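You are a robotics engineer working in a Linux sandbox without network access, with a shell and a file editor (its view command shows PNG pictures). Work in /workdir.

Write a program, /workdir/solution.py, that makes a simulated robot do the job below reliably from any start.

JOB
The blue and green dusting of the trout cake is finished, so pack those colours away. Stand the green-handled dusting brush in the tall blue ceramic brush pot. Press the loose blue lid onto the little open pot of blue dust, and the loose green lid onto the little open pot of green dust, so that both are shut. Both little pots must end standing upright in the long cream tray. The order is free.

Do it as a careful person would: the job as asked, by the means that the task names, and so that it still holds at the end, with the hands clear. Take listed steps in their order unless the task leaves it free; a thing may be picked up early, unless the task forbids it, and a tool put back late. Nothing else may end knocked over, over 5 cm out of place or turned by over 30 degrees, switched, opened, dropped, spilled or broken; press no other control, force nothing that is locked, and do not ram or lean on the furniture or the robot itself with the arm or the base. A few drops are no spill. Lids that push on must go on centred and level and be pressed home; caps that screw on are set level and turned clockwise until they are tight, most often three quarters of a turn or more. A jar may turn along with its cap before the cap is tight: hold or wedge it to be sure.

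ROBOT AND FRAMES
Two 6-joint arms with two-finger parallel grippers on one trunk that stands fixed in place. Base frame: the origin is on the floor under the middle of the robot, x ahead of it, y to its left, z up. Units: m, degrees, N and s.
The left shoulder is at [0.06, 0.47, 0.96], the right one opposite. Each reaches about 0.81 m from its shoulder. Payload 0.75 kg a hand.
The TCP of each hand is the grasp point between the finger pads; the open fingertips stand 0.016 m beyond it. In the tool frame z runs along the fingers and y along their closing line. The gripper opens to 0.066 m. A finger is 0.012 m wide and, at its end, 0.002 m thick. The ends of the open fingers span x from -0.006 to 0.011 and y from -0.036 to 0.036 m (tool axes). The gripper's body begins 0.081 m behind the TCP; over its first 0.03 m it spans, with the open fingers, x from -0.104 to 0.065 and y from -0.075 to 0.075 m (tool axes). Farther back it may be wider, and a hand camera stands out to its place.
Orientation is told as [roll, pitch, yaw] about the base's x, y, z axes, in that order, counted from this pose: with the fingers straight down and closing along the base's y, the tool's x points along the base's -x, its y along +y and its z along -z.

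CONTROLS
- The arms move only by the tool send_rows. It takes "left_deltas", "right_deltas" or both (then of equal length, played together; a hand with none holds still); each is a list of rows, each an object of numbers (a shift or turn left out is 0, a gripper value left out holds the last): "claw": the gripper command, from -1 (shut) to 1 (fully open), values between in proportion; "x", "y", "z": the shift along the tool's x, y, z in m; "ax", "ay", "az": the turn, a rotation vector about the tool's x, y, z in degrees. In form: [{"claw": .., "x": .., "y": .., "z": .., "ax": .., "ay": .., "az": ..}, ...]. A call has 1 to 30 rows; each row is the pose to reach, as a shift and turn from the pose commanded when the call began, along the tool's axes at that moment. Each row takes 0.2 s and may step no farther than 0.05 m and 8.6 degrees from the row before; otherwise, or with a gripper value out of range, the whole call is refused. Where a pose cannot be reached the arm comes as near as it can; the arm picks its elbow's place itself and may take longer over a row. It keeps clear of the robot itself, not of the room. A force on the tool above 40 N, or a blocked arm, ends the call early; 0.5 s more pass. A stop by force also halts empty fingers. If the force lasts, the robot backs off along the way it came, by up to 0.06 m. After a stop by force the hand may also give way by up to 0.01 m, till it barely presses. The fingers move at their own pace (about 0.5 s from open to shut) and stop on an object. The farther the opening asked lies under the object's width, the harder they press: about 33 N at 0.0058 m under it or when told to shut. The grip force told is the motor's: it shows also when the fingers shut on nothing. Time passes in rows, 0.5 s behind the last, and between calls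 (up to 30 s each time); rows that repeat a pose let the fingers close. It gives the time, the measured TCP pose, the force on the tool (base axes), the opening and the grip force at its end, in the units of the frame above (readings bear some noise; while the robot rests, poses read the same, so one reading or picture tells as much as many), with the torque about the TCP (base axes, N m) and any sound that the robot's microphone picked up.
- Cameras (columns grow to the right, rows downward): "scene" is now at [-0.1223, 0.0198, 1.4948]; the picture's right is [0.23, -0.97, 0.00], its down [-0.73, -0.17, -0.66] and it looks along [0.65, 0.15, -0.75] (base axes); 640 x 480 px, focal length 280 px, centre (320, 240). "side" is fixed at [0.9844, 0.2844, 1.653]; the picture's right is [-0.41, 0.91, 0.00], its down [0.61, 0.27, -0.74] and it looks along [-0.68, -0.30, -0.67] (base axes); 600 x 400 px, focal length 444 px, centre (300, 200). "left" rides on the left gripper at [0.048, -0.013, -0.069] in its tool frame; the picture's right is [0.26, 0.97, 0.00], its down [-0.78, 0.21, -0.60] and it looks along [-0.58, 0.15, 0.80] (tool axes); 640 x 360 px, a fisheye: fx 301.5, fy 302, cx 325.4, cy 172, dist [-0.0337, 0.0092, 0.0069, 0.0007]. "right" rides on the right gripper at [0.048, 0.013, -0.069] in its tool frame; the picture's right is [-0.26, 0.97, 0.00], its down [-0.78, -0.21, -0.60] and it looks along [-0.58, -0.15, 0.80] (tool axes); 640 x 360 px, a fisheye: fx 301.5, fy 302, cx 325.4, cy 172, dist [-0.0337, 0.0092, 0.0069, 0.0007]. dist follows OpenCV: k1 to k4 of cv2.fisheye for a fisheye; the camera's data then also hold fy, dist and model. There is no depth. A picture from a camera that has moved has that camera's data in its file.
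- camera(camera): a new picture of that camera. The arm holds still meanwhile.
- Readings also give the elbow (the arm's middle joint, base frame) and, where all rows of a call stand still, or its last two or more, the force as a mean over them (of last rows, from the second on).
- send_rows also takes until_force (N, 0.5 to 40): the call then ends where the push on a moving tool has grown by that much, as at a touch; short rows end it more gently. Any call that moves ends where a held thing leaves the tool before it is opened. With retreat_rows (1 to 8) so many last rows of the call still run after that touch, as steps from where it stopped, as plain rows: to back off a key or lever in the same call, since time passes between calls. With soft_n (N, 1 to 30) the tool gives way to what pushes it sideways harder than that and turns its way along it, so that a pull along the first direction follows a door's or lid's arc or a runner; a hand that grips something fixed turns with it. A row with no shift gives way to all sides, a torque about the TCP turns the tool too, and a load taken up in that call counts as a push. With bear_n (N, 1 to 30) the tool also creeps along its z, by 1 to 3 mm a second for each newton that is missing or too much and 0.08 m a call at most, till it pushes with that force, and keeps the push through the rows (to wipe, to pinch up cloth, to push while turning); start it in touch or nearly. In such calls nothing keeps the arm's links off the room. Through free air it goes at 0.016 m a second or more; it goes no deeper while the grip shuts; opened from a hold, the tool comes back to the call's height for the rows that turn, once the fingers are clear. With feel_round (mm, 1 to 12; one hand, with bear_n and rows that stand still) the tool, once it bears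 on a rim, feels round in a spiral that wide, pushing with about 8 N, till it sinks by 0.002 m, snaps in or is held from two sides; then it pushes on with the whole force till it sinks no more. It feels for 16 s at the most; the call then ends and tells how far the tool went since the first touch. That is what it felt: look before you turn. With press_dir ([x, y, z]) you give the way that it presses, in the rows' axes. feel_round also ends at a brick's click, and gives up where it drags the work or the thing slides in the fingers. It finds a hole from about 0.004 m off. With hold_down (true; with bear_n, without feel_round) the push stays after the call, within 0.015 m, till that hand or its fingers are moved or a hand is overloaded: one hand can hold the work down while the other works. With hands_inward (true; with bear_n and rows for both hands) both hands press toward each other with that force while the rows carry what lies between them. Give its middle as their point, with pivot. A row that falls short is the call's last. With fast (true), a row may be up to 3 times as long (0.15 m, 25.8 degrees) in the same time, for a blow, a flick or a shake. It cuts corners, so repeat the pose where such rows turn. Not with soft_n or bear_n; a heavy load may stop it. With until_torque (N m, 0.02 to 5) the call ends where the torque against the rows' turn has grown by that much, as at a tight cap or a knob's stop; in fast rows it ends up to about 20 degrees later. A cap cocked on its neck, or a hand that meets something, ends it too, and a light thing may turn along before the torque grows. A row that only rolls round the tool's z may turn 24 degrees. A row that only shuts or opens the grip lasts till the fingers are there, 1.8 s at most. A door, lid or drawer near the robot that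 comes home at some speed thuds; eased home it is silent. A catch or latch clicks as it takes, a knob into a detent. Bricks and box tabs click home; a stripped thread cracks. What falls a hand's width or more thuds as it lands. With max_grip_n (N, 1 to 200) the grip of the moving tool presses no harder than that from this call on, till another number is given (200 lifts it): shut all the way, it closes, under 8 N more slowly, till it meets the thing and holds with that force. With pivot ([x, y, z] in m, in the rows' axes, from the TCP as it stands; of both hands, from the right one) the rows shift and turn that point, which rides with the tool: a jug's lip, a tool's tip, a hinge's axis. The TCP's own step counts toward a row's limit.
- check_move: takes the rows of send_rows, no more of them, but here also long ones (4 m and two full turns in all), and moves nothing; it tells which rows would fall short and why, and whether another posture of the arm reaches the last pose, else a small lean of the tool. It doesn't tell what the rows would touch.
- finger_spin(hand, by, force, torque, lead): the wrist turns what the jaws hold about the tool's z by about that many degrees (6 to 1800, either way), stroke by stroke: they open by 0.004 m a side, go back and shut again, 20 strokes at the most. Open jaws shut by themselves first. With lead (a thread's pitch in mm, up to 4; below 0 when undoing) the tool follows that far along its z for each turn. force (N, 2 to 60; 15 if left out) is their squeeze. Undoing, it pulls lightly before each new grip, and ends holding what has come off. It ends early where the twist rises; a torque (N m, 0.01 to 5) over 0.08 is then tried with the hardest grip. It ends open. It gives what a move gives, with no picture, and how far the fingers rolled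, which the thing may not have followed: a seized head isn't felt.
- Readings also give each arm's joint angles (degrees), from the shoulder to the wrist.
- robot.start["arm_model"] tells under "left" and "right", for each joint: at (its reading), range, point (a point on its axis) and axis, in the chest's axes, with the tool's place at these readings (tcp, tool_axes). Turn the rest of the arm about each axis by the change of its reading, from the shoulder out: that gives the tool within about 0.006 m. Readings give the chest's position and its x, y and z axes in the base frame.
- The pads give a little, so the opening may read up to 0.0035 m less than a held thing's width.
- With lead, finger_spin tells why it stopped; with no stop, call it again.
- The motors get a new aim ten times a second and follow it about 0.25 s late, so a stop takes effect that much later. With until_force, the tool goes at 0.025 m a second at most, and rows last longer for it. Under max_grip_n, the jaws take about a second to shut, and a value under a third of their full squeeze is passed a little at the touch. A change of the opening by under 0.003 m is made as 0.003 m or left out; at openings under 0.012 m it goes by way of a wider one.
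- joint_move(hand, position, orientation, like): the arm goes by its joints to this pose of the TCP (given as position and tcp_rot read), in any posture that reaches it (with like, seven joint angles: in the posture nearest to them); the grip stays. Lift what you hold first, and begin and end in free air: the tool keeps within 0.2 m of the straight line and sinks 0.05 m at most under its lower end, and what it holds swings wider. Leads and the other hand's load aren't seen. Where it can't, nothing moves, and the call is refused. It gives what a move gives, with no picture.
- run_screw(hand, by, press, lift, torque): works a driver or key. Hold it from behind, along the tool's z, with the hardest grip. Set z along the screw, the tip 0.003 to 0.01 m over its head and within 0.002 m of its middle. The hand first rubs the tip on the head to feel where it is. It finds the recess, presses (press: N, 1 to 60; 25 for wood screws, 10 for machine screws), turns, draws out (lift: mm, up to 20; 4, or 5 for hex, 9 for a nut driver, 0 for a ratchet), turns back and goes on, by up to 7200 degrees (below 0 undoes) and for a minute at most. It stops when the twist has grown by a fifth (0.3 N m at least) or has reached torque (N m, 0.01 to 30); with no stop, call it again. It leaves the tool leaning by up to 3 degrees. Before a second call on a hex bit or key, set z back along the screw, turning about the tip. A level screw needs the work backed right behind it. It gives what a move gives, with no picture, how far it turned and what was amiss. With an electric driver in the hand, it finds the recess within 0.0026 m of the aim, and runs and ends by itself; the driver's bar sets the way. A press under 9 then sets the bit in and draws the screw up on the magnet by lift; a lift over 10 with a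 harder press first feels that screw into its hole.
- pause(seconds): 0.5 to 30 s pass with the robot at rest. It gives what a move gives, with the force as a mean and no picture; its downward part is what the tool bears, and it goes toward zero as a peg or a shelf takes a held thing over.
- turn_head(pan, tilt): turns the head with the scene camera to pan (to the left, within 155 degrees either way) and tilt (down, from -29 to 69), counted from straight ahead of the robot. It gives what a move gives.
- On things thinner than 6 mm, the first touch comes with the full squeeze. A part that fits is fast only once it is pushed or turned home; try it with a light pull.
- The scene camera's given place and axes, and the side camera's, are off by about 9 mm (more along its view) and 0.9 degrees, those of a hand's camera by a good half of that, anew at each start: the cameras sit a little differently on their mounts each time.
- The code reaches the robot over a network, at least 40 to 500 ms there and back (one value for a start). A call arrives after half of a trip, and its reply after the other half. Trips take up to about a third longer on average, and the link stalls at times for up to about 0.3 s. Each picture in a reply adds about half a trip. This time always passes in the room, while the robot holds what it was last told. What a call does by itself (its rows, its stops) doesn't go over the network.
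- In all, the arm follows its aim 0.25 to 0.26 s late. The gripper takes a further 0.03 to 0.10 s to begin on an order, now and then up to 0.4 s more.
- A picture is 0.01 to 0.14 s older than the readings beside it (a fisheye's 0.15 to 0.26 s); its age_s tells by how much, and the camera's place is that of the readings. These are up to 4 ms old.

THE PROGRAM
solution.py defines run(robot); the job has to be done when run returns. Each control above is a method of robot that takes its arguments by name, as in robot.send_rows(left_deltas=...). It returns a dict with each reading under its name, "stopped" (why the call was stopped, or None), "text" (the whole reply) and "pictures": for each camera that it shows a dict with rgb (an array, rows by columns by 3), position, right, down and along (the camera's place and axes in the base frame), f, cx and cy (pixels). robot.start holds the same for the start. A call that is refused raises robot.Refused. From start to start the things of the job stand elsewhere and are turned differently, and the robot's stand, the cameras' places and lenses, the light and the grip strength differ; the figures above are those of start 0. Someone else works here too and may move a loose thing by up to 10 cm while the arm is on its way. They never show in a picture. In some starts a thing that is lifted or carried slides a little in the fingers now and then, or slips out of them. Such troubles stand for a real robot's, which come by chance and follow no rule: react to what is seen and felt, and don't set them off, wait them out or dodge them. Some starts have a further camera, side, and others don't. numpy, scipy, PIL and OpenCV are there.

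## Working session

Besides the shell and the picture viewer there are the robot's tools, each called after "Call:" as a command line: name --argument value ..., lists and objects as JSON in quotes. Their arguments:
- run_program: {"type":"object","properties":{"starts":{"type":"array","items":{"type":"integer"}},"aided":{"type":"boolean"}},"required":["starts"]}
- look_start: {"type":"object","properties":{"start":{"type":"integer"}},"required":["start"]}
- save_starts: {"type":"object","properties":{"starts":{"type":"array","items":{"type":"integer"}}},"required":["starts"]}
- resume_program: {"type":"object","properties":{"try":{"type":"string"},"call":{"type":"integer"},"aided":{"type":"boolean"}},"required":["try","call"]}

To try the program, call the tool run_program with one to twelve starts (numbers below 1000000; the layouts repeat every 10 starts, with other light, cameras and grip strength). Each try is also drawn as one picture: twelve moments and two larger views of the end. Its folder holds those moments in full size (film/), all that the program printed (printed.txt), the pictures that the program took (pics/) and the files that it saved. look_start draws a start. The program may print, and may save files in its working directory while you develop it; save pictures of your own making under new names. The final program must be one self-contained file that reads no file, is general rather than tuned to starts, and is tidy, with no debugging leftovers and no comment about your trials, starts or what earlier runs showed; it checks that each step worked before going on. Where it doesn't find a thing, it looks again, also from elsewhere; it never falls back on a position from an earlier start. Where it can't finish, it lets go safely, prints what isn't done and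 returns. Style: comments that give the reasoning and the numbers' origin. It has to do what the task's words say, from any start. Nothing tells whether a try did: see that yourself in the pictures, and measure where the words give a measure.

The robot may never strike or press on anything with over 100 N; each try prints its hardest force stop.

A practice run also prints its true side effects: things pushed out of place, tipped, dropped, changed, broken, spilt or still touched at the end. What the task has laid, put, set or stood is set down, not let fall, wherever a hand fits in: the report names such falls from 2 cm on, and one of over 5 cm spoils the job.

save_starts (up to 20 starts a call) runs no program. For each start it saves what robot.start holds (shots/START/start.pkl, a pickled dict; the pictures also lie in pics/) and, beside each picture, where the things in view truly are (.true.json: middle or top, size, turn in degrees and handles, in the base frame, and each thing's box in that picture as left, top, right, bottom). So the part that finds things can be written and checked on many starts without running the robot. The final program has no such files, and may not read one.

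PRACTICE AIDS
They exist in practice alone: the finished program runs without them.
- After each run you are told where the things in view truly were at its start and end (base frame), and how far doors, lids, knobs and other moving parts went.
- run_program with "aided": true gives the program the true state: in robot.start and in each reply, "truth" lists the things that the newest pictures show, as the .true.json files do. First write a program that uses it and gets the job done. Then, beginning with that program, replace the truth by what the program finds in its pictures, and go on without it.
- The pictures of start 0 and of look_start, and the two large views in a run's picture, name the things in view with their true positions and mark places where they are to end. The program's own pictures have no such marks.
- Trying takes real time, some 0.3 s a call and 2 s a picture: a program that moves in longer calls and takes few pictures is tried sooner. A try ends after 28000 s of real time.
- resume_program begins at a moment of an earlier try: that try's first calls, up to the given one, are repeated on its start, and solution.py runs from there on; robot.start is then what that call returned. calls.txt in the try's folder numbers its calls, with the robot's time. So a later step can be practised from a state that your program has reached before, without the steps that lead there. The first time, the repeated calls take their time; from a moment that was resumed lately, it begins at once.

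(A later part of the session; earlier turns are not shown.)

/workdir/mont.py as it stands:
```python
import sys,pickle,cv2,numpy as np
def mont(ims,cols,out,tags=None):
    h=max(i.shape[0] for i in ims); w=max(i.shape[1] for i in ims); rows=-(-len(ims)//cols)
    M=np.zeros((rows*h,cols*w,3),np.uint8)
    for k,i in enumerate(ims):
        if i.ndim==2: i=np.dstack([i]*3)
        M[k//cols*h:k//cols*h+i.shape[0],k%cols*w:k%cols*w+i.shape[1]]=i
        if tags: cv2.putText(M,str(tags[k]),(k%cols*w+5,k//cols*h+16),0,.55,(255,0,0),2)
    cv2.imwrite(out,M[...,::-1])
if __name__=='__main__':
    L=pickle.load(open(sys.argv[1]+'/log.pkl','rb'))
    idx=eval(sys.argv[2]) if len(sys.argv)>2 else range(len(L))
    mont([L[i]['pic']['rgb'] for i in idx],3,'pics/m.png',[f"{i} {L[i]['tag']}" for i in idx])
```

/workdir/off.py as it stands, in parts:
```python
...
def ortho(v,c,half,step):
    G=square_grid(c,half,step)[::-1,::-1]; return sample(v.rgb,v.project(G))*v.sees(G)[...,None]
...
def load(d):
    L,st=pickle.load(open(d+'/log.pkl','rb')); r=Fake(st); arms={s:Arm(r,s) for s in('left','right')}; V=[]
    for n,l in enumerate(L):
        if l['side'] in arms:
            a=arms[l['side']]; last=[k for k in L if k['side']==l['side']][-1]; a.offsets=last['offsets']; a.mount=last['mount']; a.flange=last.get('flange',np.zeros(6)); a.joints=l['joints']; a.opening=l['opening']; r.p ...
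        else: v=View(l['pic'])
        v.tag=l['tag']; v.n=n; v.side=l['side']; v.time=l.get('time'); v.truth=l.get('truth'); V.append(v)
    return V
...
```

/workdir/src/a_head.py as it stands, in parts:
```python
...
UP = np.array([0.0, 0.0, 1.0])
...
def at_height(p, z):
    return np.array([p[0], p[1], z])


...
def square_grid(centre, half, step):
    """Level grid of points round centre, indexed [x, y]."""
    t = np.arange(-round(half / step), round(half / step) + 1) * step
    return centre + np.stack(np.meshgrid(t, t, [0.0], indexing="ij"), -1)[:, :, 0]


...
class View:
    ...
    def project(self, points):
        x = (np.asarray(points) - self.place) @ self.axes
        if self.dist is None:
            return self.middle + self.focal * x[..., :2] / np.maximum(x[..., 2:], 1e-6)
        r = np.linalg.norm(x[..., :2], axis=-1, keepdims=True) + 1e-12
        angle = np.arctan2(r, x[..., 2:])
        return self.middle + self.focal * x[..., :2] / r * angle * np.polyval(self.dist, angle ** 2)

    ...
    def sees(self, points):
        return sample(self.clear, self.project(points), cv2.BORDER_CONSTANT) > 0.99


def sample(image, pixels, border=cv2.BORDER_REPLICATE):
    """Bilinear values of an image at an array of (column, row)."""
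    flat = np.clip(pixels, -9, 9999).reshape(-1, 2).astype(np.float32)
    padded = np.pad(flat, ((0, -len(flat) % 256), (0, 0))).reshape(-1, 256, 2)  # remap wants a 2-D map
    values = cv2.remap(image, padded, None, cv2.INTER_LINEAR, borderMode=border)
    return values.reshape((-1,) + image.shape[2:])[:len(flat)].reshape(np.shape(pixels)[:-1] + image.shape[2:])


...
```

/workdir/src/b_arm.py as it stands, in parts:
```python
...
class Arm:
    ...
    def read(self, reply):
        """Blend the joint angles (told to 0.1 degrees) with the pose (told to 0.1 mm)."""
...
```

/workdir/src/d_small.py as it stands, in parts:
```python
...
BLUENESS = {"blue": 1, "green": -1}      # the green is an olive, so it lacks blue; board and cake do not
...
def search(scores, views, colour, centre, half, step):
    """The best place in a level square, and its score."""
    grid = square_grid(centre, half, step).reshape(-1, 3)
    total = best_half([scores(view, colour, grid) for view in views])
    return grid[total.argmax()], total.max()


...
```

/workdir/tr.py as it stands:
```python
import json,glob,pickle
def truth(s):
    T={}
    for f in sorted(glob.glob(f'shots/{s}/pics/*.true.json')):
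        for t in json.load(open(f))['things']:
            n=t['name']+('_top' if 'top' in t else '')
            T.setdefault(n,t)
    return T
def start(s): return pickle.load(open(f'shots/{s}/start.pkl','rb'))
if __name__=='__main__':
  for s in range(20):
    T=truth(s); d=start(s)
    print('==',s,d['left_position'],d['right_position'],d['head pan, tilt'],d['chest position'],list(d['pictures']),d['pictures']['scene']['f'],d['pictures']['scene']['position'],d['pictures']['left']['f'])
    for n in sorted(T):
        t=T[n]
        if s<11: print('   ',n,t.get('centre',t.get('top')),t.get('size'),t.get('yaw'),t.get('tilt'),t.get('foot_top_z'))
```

Call:
run_program --starts '[10,1,12,3,14,15,6,7,8,9]' --aided true

```text
start 10: the program ran to its end; ended at 50 s after 42 calls; force stops 0; side effects: none; picture: runs/015_start10/film.png
truly, at the start (base frame, m): dusting brush middle [0.377, 0.164, 0.909], turned 2.0 degrees; brush pot middle [0.38, 0.027, 0.955], turned 89.0 degrees; blue dust pot middle [0.619, 0.192, 0.964], turned 56.0 degrees; pot tray top [0.512, 0.162, 0.905], turned -84.0 degrees; green dust pot middle [0.582, 0.278, 0.964], turned 30.0 degrees; pink dust pot middle [0.401, -0.248, 0.917], turned 109.0 degrees; green pot lid middle [0.531, 0.311, 0.953], turned 89.0 degrees; work sheet middle [0.481, -0.224, 0.902], its own corners [[0.638, -0.415, 0.903], [0.614, -0.015, 0.903], [0.324, -0.033, 0.902], [0.348, -0.432, 0.902]], 100% lying open; pot tray middle [0.512, 0.162, 0.909], turned -84.0 degrees; trout cake middle [0.618, 0.427, 0.99], turned 114.0 degrees; wooden turntable middle [0.583, 0.45, 0.929], turned to -0.0 degrees (shut 0.0, open 360.0); mixing dish middle [0.536, -0.209, 0.91], turned 89.0 degrees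; blue pot lid middle [0.641, 0.24, 0.953], turned 89.0 degrees
truly, at the end (base frame, m): dusting brush middle [0.377, 0.164, 0.909], turned 2.0 degrees; brush pot middle [0.38, 0.027, 0.955], turned 89.0 degrees; blue dust pot middle [0.619, 0.192, 0.964], turned 56.0 degrees; pot tray top [0.512, 0.162, 0.905], turned -84.0 degrees; green dust pot middle [0.582, 0.278, 0.964], turned 30.0 degrees; green pot lid middle [0.531, 0.311, 0.953], turned 89.0 degrees; pot tray middle [0.512, 0.162, 0.909], turned -84.0 degrees; blue pot lid middle [0.641, 0.24, 0.953], turned 89.0 degrees; pink dust pot middle [0.401, -0.248, 0.917], turned 109.0 degrees; flat brush middle [0.463, -0.074, 0.906], turned -85.0 degrees; trout cake middle [0.618, 0.427, 0.99], turned 114.0 degrees; pink pot lid middle [0.447, -0.123, 0.905], turned 89.0 degrees; work sheet middle [0.481, -0.224, 0.902], its own corners [[0.638, -0.415, 0.903], [0.614, -0.015, 0.903], [0.324, -0.033, 0.902], [0.348, -0.432, 0.902]], 100% lying open; wooden turntable middle [0.583, 0.45, 0.929], turned to -0.0 degrees (shut 0.0, open 360.0); cake board middle [0.63, 0.429, 0.944], turned 114.0 degrees; mixing dish middle [0.536, -0.209, 0.91], turned 89.0 degrees
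truly, parts that move: wooden turntable turns from 0 (shut) to 360 (open) degrees: -0 at the start, -0 to -0 on the way, -0 at the end
top 0.8980327518193578 off [ 0.    0.44  0.04  5.72 -0.61  2.03] mount [-2.15 -4.23  1.65 -0.5  -0.07 -0.61]

start 1: the program crashed; ended at 32 s after 30 calls; force stops 0; side effects: none; picture: runs/015_start1/film.png
truly, at the start (base frame, m): dusting brush middle [0.365, 0.174, 0.905], turned 9.0 degrees; brush pot middle [0.45, 0.065, 0.951], turned -174.0 degrees; blue dust pot middle [0.602, 0.23, 0.961], turned 63.0 degrees; pot tray top [0.616, 0.185, 0.901], turned 111.0 degrees; green dust pot middle [0.556, 0.311, 0.961], turned 37.0 degrees; green pot lid middle [0.502, 0.338, 0.949], turned 96.0 degrees; pink dust pot middle [0.436, -0.232, 0.913], turned 116.0 degrees; trout cake middle [0.574, 0.463, 0.986], turned 121.0 degrees; wooden turntable middle [0.537, 0.482, 0.925], turned to -0.0 degrees (shut 0.0, open 360.0); blue pot lid middle [0.618, 0.28, 0.949], turned 96.0 degrees; cake board middle [0.586, 0.467, 0.94], turned 121.0 degrees; work sheet middle [0.513, -0.199, 0.899], its own corners [[0.691, -0.37, 0.899], [0.621, 0.023, 0.899], [0.336, -0.027, 0.899], [0.405, -0.421, 0.899]], 100% lying open
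truly, at the end (base frame, m): dusting brush middle [0.365, 0.174, 0.905], turned 9.0 degrees; brush pot middle [0.45, 0.065, 0.951], turned -174.0 degrees; blue dust pot middle [0.602, 0.23, 0.961], turned 63.0 degrees; pot tray top [0.616, 0.185, 0.901], turned 111.0 degrees; green dust pot middle [0.556, 0.311, 0.961], turned 37.0 degrees; green pot lid middle [0.502, 0.338, 0.949], turned 96.0 degrees; trout cake middle [0.574, 0.463, 0.986], turned 121.0 degrees; blue pot lid middle [0.618, 0.28, 0.949], turned 96.0 degrees; wooden turntable middle [0.537, 0.482, 0.925], turned to -0.0 degrees (shut 0.0, open 360.0); cake board middle [0.586, 0.467, 0.94], turned 121.0 degrees; pot tray middle [0.616, 0.185, 0.905], turned 111.0 degrees; pink dust pot middle [0.436, -0.232, 0.913], turned 116.0 degrees; flat brush middle [0.478, -0.052, 0.902], turned -78.0 degrees; work sheet middle [0.513, -0.199, 0.899], its own corners [[0.691, -0.37, 0.899], [0.621, 0.023, 0.899], [0.336, -0.027, 0.899], [0.405, -0.421, 0.899]], 100% lying open
truly, parts that move: wooden turntable turns from 0 (shut) to 360 (open) degrees: -0 at the start, -0 to -0 on the way, -0 at the end
top 0.9007517982974995 off [ 0.    0.13 -0.45 -0.24  0.19  4.25] mount [ 4.67  4.5  -0.97  0.02  0.32  0.59]
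Traceback (most recent call last):
  File "solution.py", line 736, in run
    try: _run(robot)
         ~~~~^^^^^^^
  File "solution.py", line 707, in run
    p=at_height(T[n]['centre'],top); TAG[0]=n
                ~^^^
KeyError: 'pot tray'

start 12: the program crashed; ended at 27 s after 30 calls; force stops 0; side effects: none; picture: runs/015_start12/film.png
truly, at the start (base frame, m): dusting brush middle [0.323, -0.557, 0.905], turned -2.0 degrees; brush pot middle [0.316, -0.694, 0.951], turned 85.0 degrees; blue dust pot middle [0.566, -0.547, 0.961], turned 52.0 degrees; pot tray top [0.549, -0.624, 0.902], turned 110.0 degrees; green dust pot middle [0.536, -0.458, 0.961], turned 26.0 degrees; teal pot lid middle [0.392, 0.378, 0.926], turned 85.0 degrees; teal dust pot middle [0.392, 0.378, 0.913], turned 85.0 degrees; green pot lid middle [0.488, -0.422, 0.949], turned 85.0 degrees; white pot lid middle [0.386, 0.299, 0.926], turned 85.0 degrees; white dust pot middle [0.386, 0.299, 0.913], turned 85.0 degrees; trout cake middle [0.582, -0.312, 0.987], turned 110.0 degrees; yellow pot lid middle [0.379, 0.219, 0.926], turned 85.0 degrees; yellow dust pot middle [0.379, 0.219, 0.913], turned 85.0 degrees; wooden turntable middle [0.549, -0.286, 0.926], turned to -0.0 degrees (shut 0.0, open 360.0); ramekin middle [0.578, 0.444, 0.922], turned 85.0 degrees; cake board middle [0.594, -0.311, 0.941], turned 110.0 degrees
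truly, at the end (base frame, m): dusting brush middle [0.323, -0.557, 0.905], turned -2.0 degrees; brush pot middle [0.316, -0.694, 0.951], turned 85.0 degrees; blue dust pot middle [0.566, -0.547, 0.961], turned 52.0 degrees; pot tray top [0.549, -0.624, 0.902], turned 110.0 degrees; green dust pot middle [0.536, -0.458, 0.961], turned 26.0 degrees; green pot lid middle [0.488, -0.422, 0.949], turned 85.0 degrees; blue pot lid middle [0.591, -0.501, 0.949], turned 85.0 degrees; teal pot lid middle [0.392, 0.378, 0.926], turned 85.0 degrees; pot tray middle [0.549, -0.624, 0.906], turned 110.0 degrees; teal dust pot middle [0.392, 0.378, 0.913], turned 85.0 degrees; trout cake middle [0.582, -0.312, 0.987], turned 110.0 degrees; white pot lid middle [0.386, 0.299, 0.926], turned 85.0 degrees; wooden turntable middle [0.549, -0.286, 0.926], turned to -0.0 degrees (shut 0.0, open 360.0); cake board middle [0.594, -0.311, 0.941], turned 110.0 degrees; white dust pot middle [0.386, 0.299, 0.913], turned 85.0 degrees; yellow pot lid middle [0.379, 0.219, 0.926], turned 85.0 degrees
truly, parts that move: wooden turntable turns from 0 (shut) to 360 (open) degrees: -0 at the start, -0 to -0 on the way, -0 at the end
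top 0.8980957506507622 off [ 0.   -0.06  0.04  0.45 -0.03 -3.33] mount [-2.62 -0.31  7.83  0.32 -0.24  0.14]
Traceback (most recent call last):
  File "solution.py", line 736, in run
    try: _run(robot)
         ~~~~^^^^^^^
  File "solution.py", line 707, in run
    p=at_height(T[n]['centre'],top); TAG[0]=n
                ~^^^
KeyError: 'pot tray'

start 3: the program ran to its end; ended at 52 s after 42 calls; force stops 0; side effects: none; picture: runs/015_start3/film.png
truly, at the start (base frame, m): dusting brush middle [0.391, 0.134, 0.905], turned 2.0 degrees; brush pot middle [0.392, -0.004, 0.951], turned 89.0 degrees; blue dust pot middle [0.633, 0.158, 0.961], turned 56.0 degrees; pot tray top [0.563, 0.104, 0.901], turned -74.0 degrees; green dust pot middle [0.597, 0.245, 0.961], turned 30.0 degrees; pink dust pot middle [0.41, -0.279, 0.913], turned 109.0 degrees; green pot lid middle [0.547, 0.278, 0.949], turned 89.0 degrees; work sheet middle [0.49, -0.256, 0.899], its own corners [[0.644, -0.449, 0.899], [0.625, -0.049, 0.899], [0.336, -0.063, 0.898], [0.355, -0.462, 0.899]], 100% lying open; trout cake middle [0.635, 0.393, 0.986], turned 114.0 degrees; wooden turntable middle [0.6, 0.417, 0.925], turned to -0.0 degrees (shut 0.0, open 360.0); mixing dish middle [0.545, -0.242, 0.906], turned 89.0 degrees; pot tray middle [0.563, 0.104, 0.905], turned -74.0 degrees; blue pot lid middle [0.655, 0.206, 0.949], turned 89.0 degrees; pink pot lid middle [0.457, -0.155, 0.901], turned 89.0 degrees; cake board middle [0.647, 0.395, 0.94], turned 114.0 degrees
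truly, at the end (base frame, m): dusting brush middle [0.391, 0.134, 0.905], turned 2.0 degrees; brush pot middle [0.392, -0.004, 0.951], turned 89.0 degrees; blue dust pot middle [0.633, 0.158, 0.961], turned 56.0 degrees; pot tray top [0.563, 0.104, 0.901], turned -74.0 degrees; green dust pot middle [0.597, 0.245, 0.961], turned 30.0 degrees; green pot lid middle [0.547, 0.278, 0.949], turned 89.0 degrees; pot tray middle [0.563, 0.104, 0.905], turned -74.0 degrees; pink dust pot middle [0.41, -0.279, 0.913], turned 109.0 degrees; flat brush middle [0.474, -0.105, 0.902], turned -85.0 degrees; blue pot lid middle [0.655, 0.206, 0.949], turned 89.0 degrees; work sheet middle [0.49, -0.256, 0.899], its own corners [[0.644, -0.449, 0.899], [0.625, -0.049, 0.899], [0.336, -0.063, 0.898], [0.355, -0.462, 0.899]], 100% lying open; pink pot lid middle [0.457, -0.155, 0.901], turned 89.0 degrees; trout cake middle [0.635, 0.393, 0.986], turned 114.0 degrees; mixing dish middle [0.545, -0.242, 0.906], turned 89.0 degrees; wooden turntable middle [0.6, 0.417, 0.925], turned to -0.0 degrees (shut 0.0, open 360.0); cake board middle [0.647, 0.395, 0.94], turned 114.0 degrees
truly, parts that move: wooden turntable turns from 0 (shut) to 360 (open) degrees: -0 at the start, -0 to -0 on the way, -0 at the end
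top 0.8986527265108587 off [ 0.    0.12 -0.14 -2.72 -0.84 -0.37] mount [ 2.66  2.6   2.53  0.07 -0.4  -0.38]

start 14: the program ran to its end; ended at 48 s after 42 calls; force stops 0; side effects: none; picture: runs/015_start14/film.png
truly, at the start (base frame, m): dusting brush middle [0.325, 0.21, 0.898], turned 6.0 degrees; brush pot middle [0.336, 0.073, 0.944], turned 93.0 degrees; blue dust pot middle [0.564, 0.252, 0.954], turned 60.0 degrees; pot tray top [0.515, 0.155, 0.894], turned -161.0 degrees; green dust pot middle [0.522, 0.336, 0.954], turned 34.0 degrees; green pot lid middle [0.47, 0.365, 0.942], turned 93.0 degrees; blue pot lid middle [0.583, 0.301, 0.942], turned 93.0 degrees; pink dust pot middle [0.374, -0.201, 0.906], turned 113.0 degrees; trout cake middle [0.549, 0.487, 0.979], turned 118.0 degrees; pot tray middle [0.515, 0.155, 0.898], turned -161.0 degrees; wooden turntable middle [0.512, 0.508, 0.918], turned to -0.0 degrees (shut 0.0, open 360.0); cake board middle [0.561, 0.489, 0.933], turned 118.0 degrees; work sheet middle [0.453, -0.171, 0.892], its own corners [[0.621, -0.352, 0.892], [0.572, 0.045, 0.892], [0.285, 0.009, 0.892], [0.334, -0.388, 0.892]], 100% lying open
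truly, at the end (base frame, m): dusting brush middle [0.325, 0.21, 0.898], turned 6.0 degrees; brush pot middle [0.336, 0.073, 0.944], turned 93.0 degrees; blue dust pot middle [0.564, 0.252, 0.954], turned 60.0 degrees; pot tray top [0.515, 0.155, 0.894], turned -161.0 degrees; green dust pot middle [0.522, 0.336, 0.954], turned 34.0 degrees; green pot lid middle [0.47, 0.365, 0.942], turned 93.0 degrees; pot tray middle [0.515, 0.155, 0.898], turned -161.0 degrees; blue pot lid middle [0.583, 0.301, 0.942], turned 93.0 degrees; flat brush middle [0.426, -0.023, 0.895], turned -81.0 degrees; pink dust pot middle [0.374, -0.201, 0.906], turned 113.0 degrees; pink pot lid middle [0.413, -0.073, 0.894], turned 93.0 degrees; trout cake middle [0.549, 0.487, 0.979], turned 118.0 degrees; wooden turntable middle [0.512, 0.508, 0.918], turned to -0.0 degrees (shut 0.0, open 360.0); cake board middle [0.561, 0.489, 0.933], turned 118.0 degrees; work sheet middle [0.453, -0.171, 0.892], its own corners [[0.621, -0.352, 0.892], [0.572, 0.045, 0.892], [0.285, 0.009, 0.892], [0.334, -0.388, 0.892]], 100% lying open
truly, parts that move: wooden turntable turns from 0 (shut) to 360 (open) degrees: -0 at the start, -0 to -0 on the way, -0 at the end
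top 0.8911839983668425 off [ 0.    0.19 -0.17 -1.83  0.63 -2.94] mount [-3.01  1.33  2.66 -0.37  0.16  0.06]

start 15: the program crashed; ended at 30 s after 30 calls; force stops 0; side effects: none; picture: runs/015_start15/film.png
truly, at the start (base frame, m): dusting brush middle [0.34, 0.115, 0.897], turned 10.0 degrees; brush pot middle [0.36, -0.021, 0.943], turned 97.0 degrees; blue dust pot middle [0.576, 0.172, 0.953], turned 64.0 degrees; pot tray top [0.62, 0.108, 0.894], turned -34.0 degrees; green dust pot middle [0.529, 0.253, 0.953], turned 38.0 degrees; green pot lid middle [0.474, 0.279, 0.941], turned 97.0 degrees; pink dust pot middle [0.416, -0.291, 0.905], turned 117.0 degrees; trout cake middle [0.546, 0.406, 0.979], turned 122.0 degrees; wooden turntable middle [0.508, 0.424, 0.918], turned to -0.0 degrees (shut 0.0, open 360.0); cake board middle [0.557, 0.409, 0.933], turned 122.0 degrees; work sheet middle [0.492, -0.257, 0.891], its own corners [[0.672, -0.427, 0.892], [0.597, -0.034, 0.891], [0.312, -0.088, 0.891], [0.387, -0.481, 0.891]], 100% lying open; blue pot lid middle [0.592, 0.223, 0.941], turned 97.0 degrees; mixing dish middle [0.545, -0.236, 0.898], turned 97.0 degrees; pink pot lid middle [0.446, -0.162, 0.894], turned 97.0 degrees
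truly, at the end (base frame, m): dusting brush middle [0.34, 0.115, 0.897], turned 10.0 degrees; brush pot middle [0.36, -0.021, 0.943], turned 97.0 degrees; blue dust pot middle [0.576, 0.172, 0.953], turned 64.0 degrees; pot tray top [0.62, 0.108, 0.894], turned -34.0 degrees; green dust pot middle [0.529, 0.253, 0.953], turned 38.0 degrees; green pot lid middle [0.474, 0.279, 0.941], turned 97.0 degrees; trout cake middle [0.546, 0.406, 0.979], turned 122.0 degrees; wooden turntable middle [0.508, 0.424, 0.918], turned to -0.0 degrees (shut 0.0, open 360.0); blue pot lid middle [0.592, 0.223, 0.941], turned 97.0 degrees; cake board middle [0.557, 0.409, 0.933], turned 122.0 degrees; pink dust pot middle [0.416, -0.291, 0.905], turned 117.0 degrees; pot tray middle [0.62, 0.108, 0.898], turned -34.0 degrees; work sheet middle [0.492, -0.257, 0.891], its own corners [[0.672, -0.427, 0.892], [0.597, -0.034, 0.891], [0.312, -0.088, 0.891], [0.387, -0.481, 0.891]], 100% lying open; mixing dish middle [0.545, -0.236, 0.898], turned 97.0 degrees; pink pot lid middle [0.446, -0.162, 0.894], turned 97.0 degrees; flat brush middle [0.455, -0.11, 0.895], turned -77.0 degrees
truly, parts that move: wooden turntable turns from 0 (shut) to 360 (open) degrees: -0 at the start, -0 to -0 on the way, -0 at the end
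top 0.8918706587603057 off [ 0.    0.03 -0.45 -0.13  1.13 -0.65] mount [ 5.27 -0.18 -2.15 -0.09  0.04 -0.03]
Traceback (most recent call last):
  File "solution.py", line 736, in run
    try: _run(robot)
         ~~~~^^^^^^^
  File "solution.py", line 707, in run
    p=at_height(T[n]['centre'],top); TAG[0]=n
                ~^^^
KeyError: 'pot tray'

start 6: the program ran to its end; ended at 48 s after 42 calls; force stops 0; side effects: none; picture: runs/015_start6/film.png
truly, at the start (base frame, m): dusting brush middle [0.409, 0.204, 0.907], turned 1.0 degrees; brush pot middle [0.41, 0.067, 0.953], turned 89.0 degrees; blue dust pot middle [0.651, 0.227, 0.963], turned 56.0 degrees; pot tray top [0.595, 0.146, 0.904], turned -159.0 degrees; green dust pot middle [0.616, 0.314, 0.963], turned 30.0 degrees; pink dust pot middle [0.426, -0.209, 0.915], turned 109.0 degrees; green pot lid middle [0.566, 0.348, 0.951], turned 89.0 degrees; pot tray middle [0.595, 0.146, 0.908], turned -159.0 degrees; work sheet middle [0.507, -0.186, 0.901], its own corners [[0.66, -0.38, 0.901], [0.643, 0.02, 0.901], [0.353, 0.007, 0.901], [0.371, -0.392, 0.901]], 100% lying open; flat brush middle [0.491, -0.036, 0.904], turned -85.0 degrees
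truly, at the end (base frame, m): dusting brush middle [0.409, 0.204, 0.907], turned 1.0 degrees; brush pot middle [0.41, 0.067, 0.953], turned 89.0 degrees; blue dust pot middle [0.651, 0.227, 0.963], turned 56.0 degrees; pot tray top [0.595, 0.146, 0.904], turned -159.0 degrees; green dust pot middle [0.616, 0.314, 0.963], turned 30.0 degrees; green pot lid middle [0.566, 0.348, 0.951], turned 89.0 degrees; pot tray middle [0.595, 0.146, 0.908], turned -159.0 degrees; flat brush middle [0.491, -0.036, 0.904], turned -85.0 degrees; blue pot lid middle [0.674, 0.275, 0.951], turned 89.0 degrees; pink pot lid middle [0.474, -0.085, 0.903], turned 89.0 degrees; pink dust pot middle [0.426, -0.209, 0.915], turned 109.0 degrees; trout cake middle [0.654, 0.462, 0.988], turned 114.0 degrees; work sheet middle [0.507, -0.186, 0.901], its own corners [[0.66, -0.38, 0.901], [0.643, 0.02, 0.901], [0.353, 0.007, 0.901], [0.371, -0.392, 0.901]], 100% lying open; wooden turntable middle [0.619, 0.486, 0.928], turned to -0.0 degrees (shut 0.0, open 360.0)
truly, parts that move: wooden turntable turns from 0 (shut) to 360 (open) degrees: -0 at the start, -0 to -0 on the way, -0 at the end
top 0.899055756032906 off [ 0.    0.36 -0.2  -6.04 -1.41 -1.56] mount [ 1.55 -0.44 -0.44  0.11 -0.01 -0.68]

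start 7: the program crashed; ended at 32 s after 30 calls; force stops 0; side effects: none; picture: runs/015_start7/film.png
truly, at the start (base frame, m): dusting brush middle [0.42, 0.216, 0.911], turned 0.0 degrees; brush pot middle [0.418, 0.079, 0.957], turned 87.0 degrees; blue dust pot middle [0.662, 0.235, 0.967], turned 54.0 degrees; pot tray top [0.663, 0.177, 0.908], turned 12.0 degrees; green dust pot middle [0.629, 0.323, 0.967], turned 28.0 degrees; green pot lid middle [0.579, 0.357, 0.955], turned 87.0 degrees; pink dust pot middle [0.43, -0.197, 0.919], turned 107.0 degrees; trout cake middle [0.67, 0.47, 0.992], turned 112.0 degrees; work sheet middle [0.511, -0.175, 0.905], its own corners [[0.661, -0.372, 0.905], [0.651, 0.028, 0.905], [0.361, 0.021, 0.905], [0.371, -0.379, 0.905]], 100% lying open
truly, at the end (base frame, m): dusting brush middle [0.42, 0.216, 0.911], turned 0.0 degrees; brush pot middle [0.418, 0.079, 0.957], turned 87.0 degrees; blue dust pot middle [0.662, 0.235, 0.967], turned 54.0 degrees; pot tray top [0.663, 0.177, 0.908], turned 12.0 degrees; green dust pot middle [0.629, 0.323, 0.967], turned 28.0 degrees; green pot lid middle [0.579, 0.357, 0.955], turned 87.0 degrees; blue pot lid middle [0.686, 0.282, 0.955], turned 87.0 degrees; trout cake middle [0.67, 0.47, 0.992], turned 112.0 degrees; wooden turntable middle [0.636, 0.495, 0.932], turned to -0.0 degrees (shut 0.0, open 360.0); cake board middle [0.682, 0.472, 0.947], turned 112.0 degrees; pot tray middle [0.663, 0.177, 0.912], turned 12.0 degrees; pink dust pot middle [0.43, -0.197, 0.919], turned 107.0 degrees; flat brush middle [0.498, -0.025, 0.908], turned -87.0 degrees; pink pot lid middle [0.48, -0.074, 0.907], turned 87.0 degrees; work sheet middle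 [0.511, -0.175, 0.905], its own corners [[0.661, -0.372, 0.905], [0.651, 0.028, 0.905], [0.361, 0.021, 0.905], [0.371, -0.379, 0.905]], 100% lying open
truly, parts that move: wooden turntable turns from 0 (shut) to 360 (open) degrees: -0 at the start, -0 to -0 on the way, -0 at the end
top 0.9045490939167758 off [ 0.    0.12 -0.4  -2.61 -1.56 -1.14] mount [ 1.89  0.27 -8.22 -0.43  0.3   0.38]
Traceback (most recent call last):
  File "solution.py", line 736, in run
    try: _run(robot)
         ~~~~^^^^^^^
  File "solution.py", line 707, in run
    p=at_height(T[n]['centre'],top); TAG[0]=n
                ~^^^
KeyError: 'pot tray'

start 8: the program crashed; ended at 42 s after 30 calls; force stops 0; side effects: none; picture: runs/015_start8/film.png
truly, at the start (base frame, m): dusting brush middle [0.324, -0.157, 0.913], turned -3.0 degrees; brush pot middle [0.391, -0.277, 0.959], turned -115.0 degrees; blue dust pot middle [0.567, -0.151, 0.969], turned 51.0 degrees; pot tray top [0.582, -0.206, 0.909], turned 157.0 degrees; green dust pot middle [0.538, -0.061, 0.969], turned 25.0 degrees; black pot lid middle [0.384, 0.529, 0.934], turned 84.0 degrees; black dust pot middle [0.384, 0.529, 0.921], turned 84.0 degrees; yellow pot lid middle [0.393, 0.618, 0.934], turned 84.0 degrees; yellow dust pot middle [0.393, 0.618, 0.921], turned 84.0 degrees; flat brush middle [0.389, -0.401, 0.91], turned -90.0 degrees; white dust pot middle [0.401, 0.698, 0.921], turned 84.0 degrees; green pot lid middle [0.491, -0.024, 0.957], turned 84.0 degrees; pink pot lid middle [0.368, -0.449, 0.909], turned 84.0 degrees; water glass middle [0.57, 0.581, 0.944], turned 84.0 degrees; blue pot lid middle [0.593, -0.105, 0.957], turned 84.0 degrees; teal dust pot middle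 [0.409, 0.777, 0.921], turned 84.0 degrees
truly, at the end (base frame, m): dusting brush middle [0.324, -0.157, 0.913], turned -3.0 degrees; brush pot middle [0.391, -0.277, 0.959], turned -115.0 degrees; blue dust pot middle [0.567, -0.151, 0.969], turned 51.0 degrees; pot tray top [0.582, -0.206, 0.909], turned 157.0 degrees; green dust pot middle [0.538, -0.061, 0.969], turned 25.0 degrees; green pot lid middle [0.491, -0.024, 0.957], turned 84.0 degrees; blue pot lid middle [0.593, -0.105, 0.957], turned 84.0 degrees; pot tray middle [0.582, -0.206, 0.913], turned 157.0 degrees; black pot lid middle [0.384, 0.529, 0.934], turned 84.0 degrees; flat brush middle [0.389, -0.401, 0.91], turned -90.0 degrees; black dust pot middle [0.384, 0.529, 0.921], turned 84.0 degrees; yellow pot lid middle [0.393, 0.618, 0.934], turned 84.0 degrees; yellow dust pot middle [0.393, 0.618, 0.921], turned 84.0 degrees; pink pot lid middle [0.368, -0.449, 0.909], turned 84.0 degrees; white dust pot middle [0.401, 0.698, 0.921], turned 84.0 degrees; cake board middle [0.599, 0.084, 0.948], turned 109.0 degrees
truly, parts that move: wooden turntable turns from 0 (shut) to 360 (open) degrees: -0 at the start, -0 to -0 on the way, -0 at the end
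top 0.9051895488947608 off [ 0.    0.16  0.04  2.08 -2.16  0.24] mount [ 4.18 -0.54 -3.64 -0.22 -0.07 -0.52]
Traceback (most recent call last):
  File "solution.py", line 736, in run
    try: _run(robot)
         ~~~~^^^^^^^
  File "solution.py", line 707, in run
    p=at_height(T[n]['centre'],top); TAG[0]=n
                ~^^^
KeyError: 'pot tray'

start 9: the program ran to its end; ended at 59 s after 42 calls; force stops 0; side effects: none; picture: runs/015_start9/film.png
truly, at the start (base frame, m): dusting brush middle [0.341, 0.157, 0.916], turned 4.0 degrees; brush pot middle [0.347, 0.019, 0.962], turned 91.0 degrees; blue dust pot middle [0.581, 0.191, 0.971], turned 58.0 degrees; pot tray top [0.53, 0.104, 0.912], turned 79.0 degrees; green dust pot middle [0.542, 0.276, 0.971], turned 32.0 degrees; pink dust pot middle [0.376, -0.255, 0.924], turned 111.0 degrees; green pot lid middle [0.491, 0.307, 0.96], turned 91.0 degrees; work sheet middle [0.456, -0.229, 0.909], its own corners [[0.618, -0.415, 0.91], [0.582, -0.017, 0.91], [0.294, -0.042, 0.909], [0.329, -0.441, 0.909]], 100% lying open; pot tray middle [0.53, 0.104, 0.916], turned 79.0 degrees; blue pot lid middle [0.602, 0.239, 0.96], turned 91.0 degrees; mixing dish middle [0.51, -0.213, 0.916], turned 91.0 degrees; trout cake middle [0.574, 0.426, 0.997], turned 116.0 degrees; wooden turntable middle [0.538, 0.448, 0.936], turned to -0.0 degrees (shut 0.0, open 360.0); pink pot lid middle [0.419, -0.129, 0.912], turned 91.0 degrees; cake board middle [0.586, 0.428, 0.951], turned 116.0 degrees
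truly, at the end (base frame, m): dusting brush middle [0.341, 0.157, 0.916], turned 4.0 degrees; brush pot middle [0.347, 0.019, 0.962], turned 91.0 degrees; blue dust pot middle [0.581, 0.191, 0.971], turned 58.0 degrees; pot tray top [0.53, 0.104, 0.912], turned 79.0 degrees; green dust pot middle [0.542, 0.276, 0.971], turned 32.0 degrees; green pot lid middle [0.491, 0.307, 0.96], turned 91.0 degrees; pot tray middle [0.53, 0.104, 0.916], turned 79.0 degrees; pink dust pot middle [0.376, -0.255, 0.924], turned 111.0 degrees; blue pot lid middle [0.602, 0.239, 0.96], turned 91.0 degrees; flat brush middle [0.434, -0.08, 0.913], turned -85.0 degrees; work sheet middle [0.456, -0.229, 0.909], its own corners [[0.618, -0.415, 0.91], [0.582, -0.017, 0.91], [0.294, -0.042, 0.909], [0.329, -0.441, 0.909]], 100% lying open; pink pot lid middle [0.419, -0.129, 0.912], turned 91.0 degrees; trout cake middle [0.574, 0.426, 0.997], turned 116.0 degrees; mixing dish middle [0.51, -0.213, 0.916], turned 91.0 degrees; wooden turntable middle [0.538, 0.448, 0.936], turned to -0.0 degrees (shut 0.0, open 360.0); cake board middle [0.586, 0.428, 0.951], turned 116.0 degrees
truly, parts that move: wooden turntable turns from 0 (shut) to 360 (open) degrees: -0 at the start, -0 to -0 on the way, -0 at the end
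top 0.9104950388474625 off [ 0.   -0.12 -0.12 -2.18 -0.44  1.58] mount [ 0.13  8.47 -3.83 -0.41 -0.22 -0.02]
```

```bash
cd /workdir && cat >> off.py <<'E'
S10=[10,1,12,3,14,15,6,7,8,9]
def sv(s):
    d=f'/workdir/runs/015_start{s}'; V=load(d); return V[0],V[3:],float(open(d+'/printed.txt').read().split()[1])
E
cat > t1.py <<'E'
from off import *
ims=[];H=[]
for s in S10:
    h,V,top=sv(s); T=truth(s); c=at_height(T['blue dust pot']['centre'],top+.014)-[.06,0,0]
    G=square_grid(c,.28,.0015)[::-1,::-1]; st=np.array([np.where(v.sees(G)[...,None],sample(v.rgb,v.project(G)),np.nan) for v in V[:9]])
    ims.append(np.nan_to_num(np.nanmedian(st,0)).astype(np.uint8)); H.append(ortho(h,c+UP*.034,.28,.0015))
    out=[]
    for col in BLUENESS:
        p,q=search(pot_scores,[h],col,np.array([.55,0,.948]),.75,.006); out.append((((p-T[col+' dust pot']['centre'])[:2]*1e3).round().tolist(),round(float(q),2)))
    print(s,out)
mont(ims,5,'pics/m.png',S10); mont(H,5,'pics/m0.png',S10)
E
python3 t1.py 2>&1 | grep -v -i 'warn\|nanmed'
```

```text
10 [([-3.0, 6.0], 0.84), ([-2.0, 4.0], 0.66)]
1 [([-4.0, -14.0], 0.7), ([-6.0, -11.0], 0.67)]
12 [([-40.0, 25.0], 0.83), ([-34.0, 20.0], 0.66)]
3 [([-5.0, 4.0], 0.74), ([-5.0, 7.0], 0.77)]
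14 [([-26.0, 0.0], 0.62), ([-26.0, -6.0], 0.73)]
15 [([-2.0, -10.0], 0.74), ([3.0, -13.0], 0.62)]
6 [([13.0, 19.0], 0.81), ([12.0, 22.0], 0.73)]
7 [([2.0, -1.0], 0.82), ([-361.0, -647.0], 0.62)]
8 [([7.0, -11.0], 0.74), ([6.0, -11.0], 0.63)]
9 [([17.0, 19.0], 0.71), ([20.0, 24.0], 0.62)]
```

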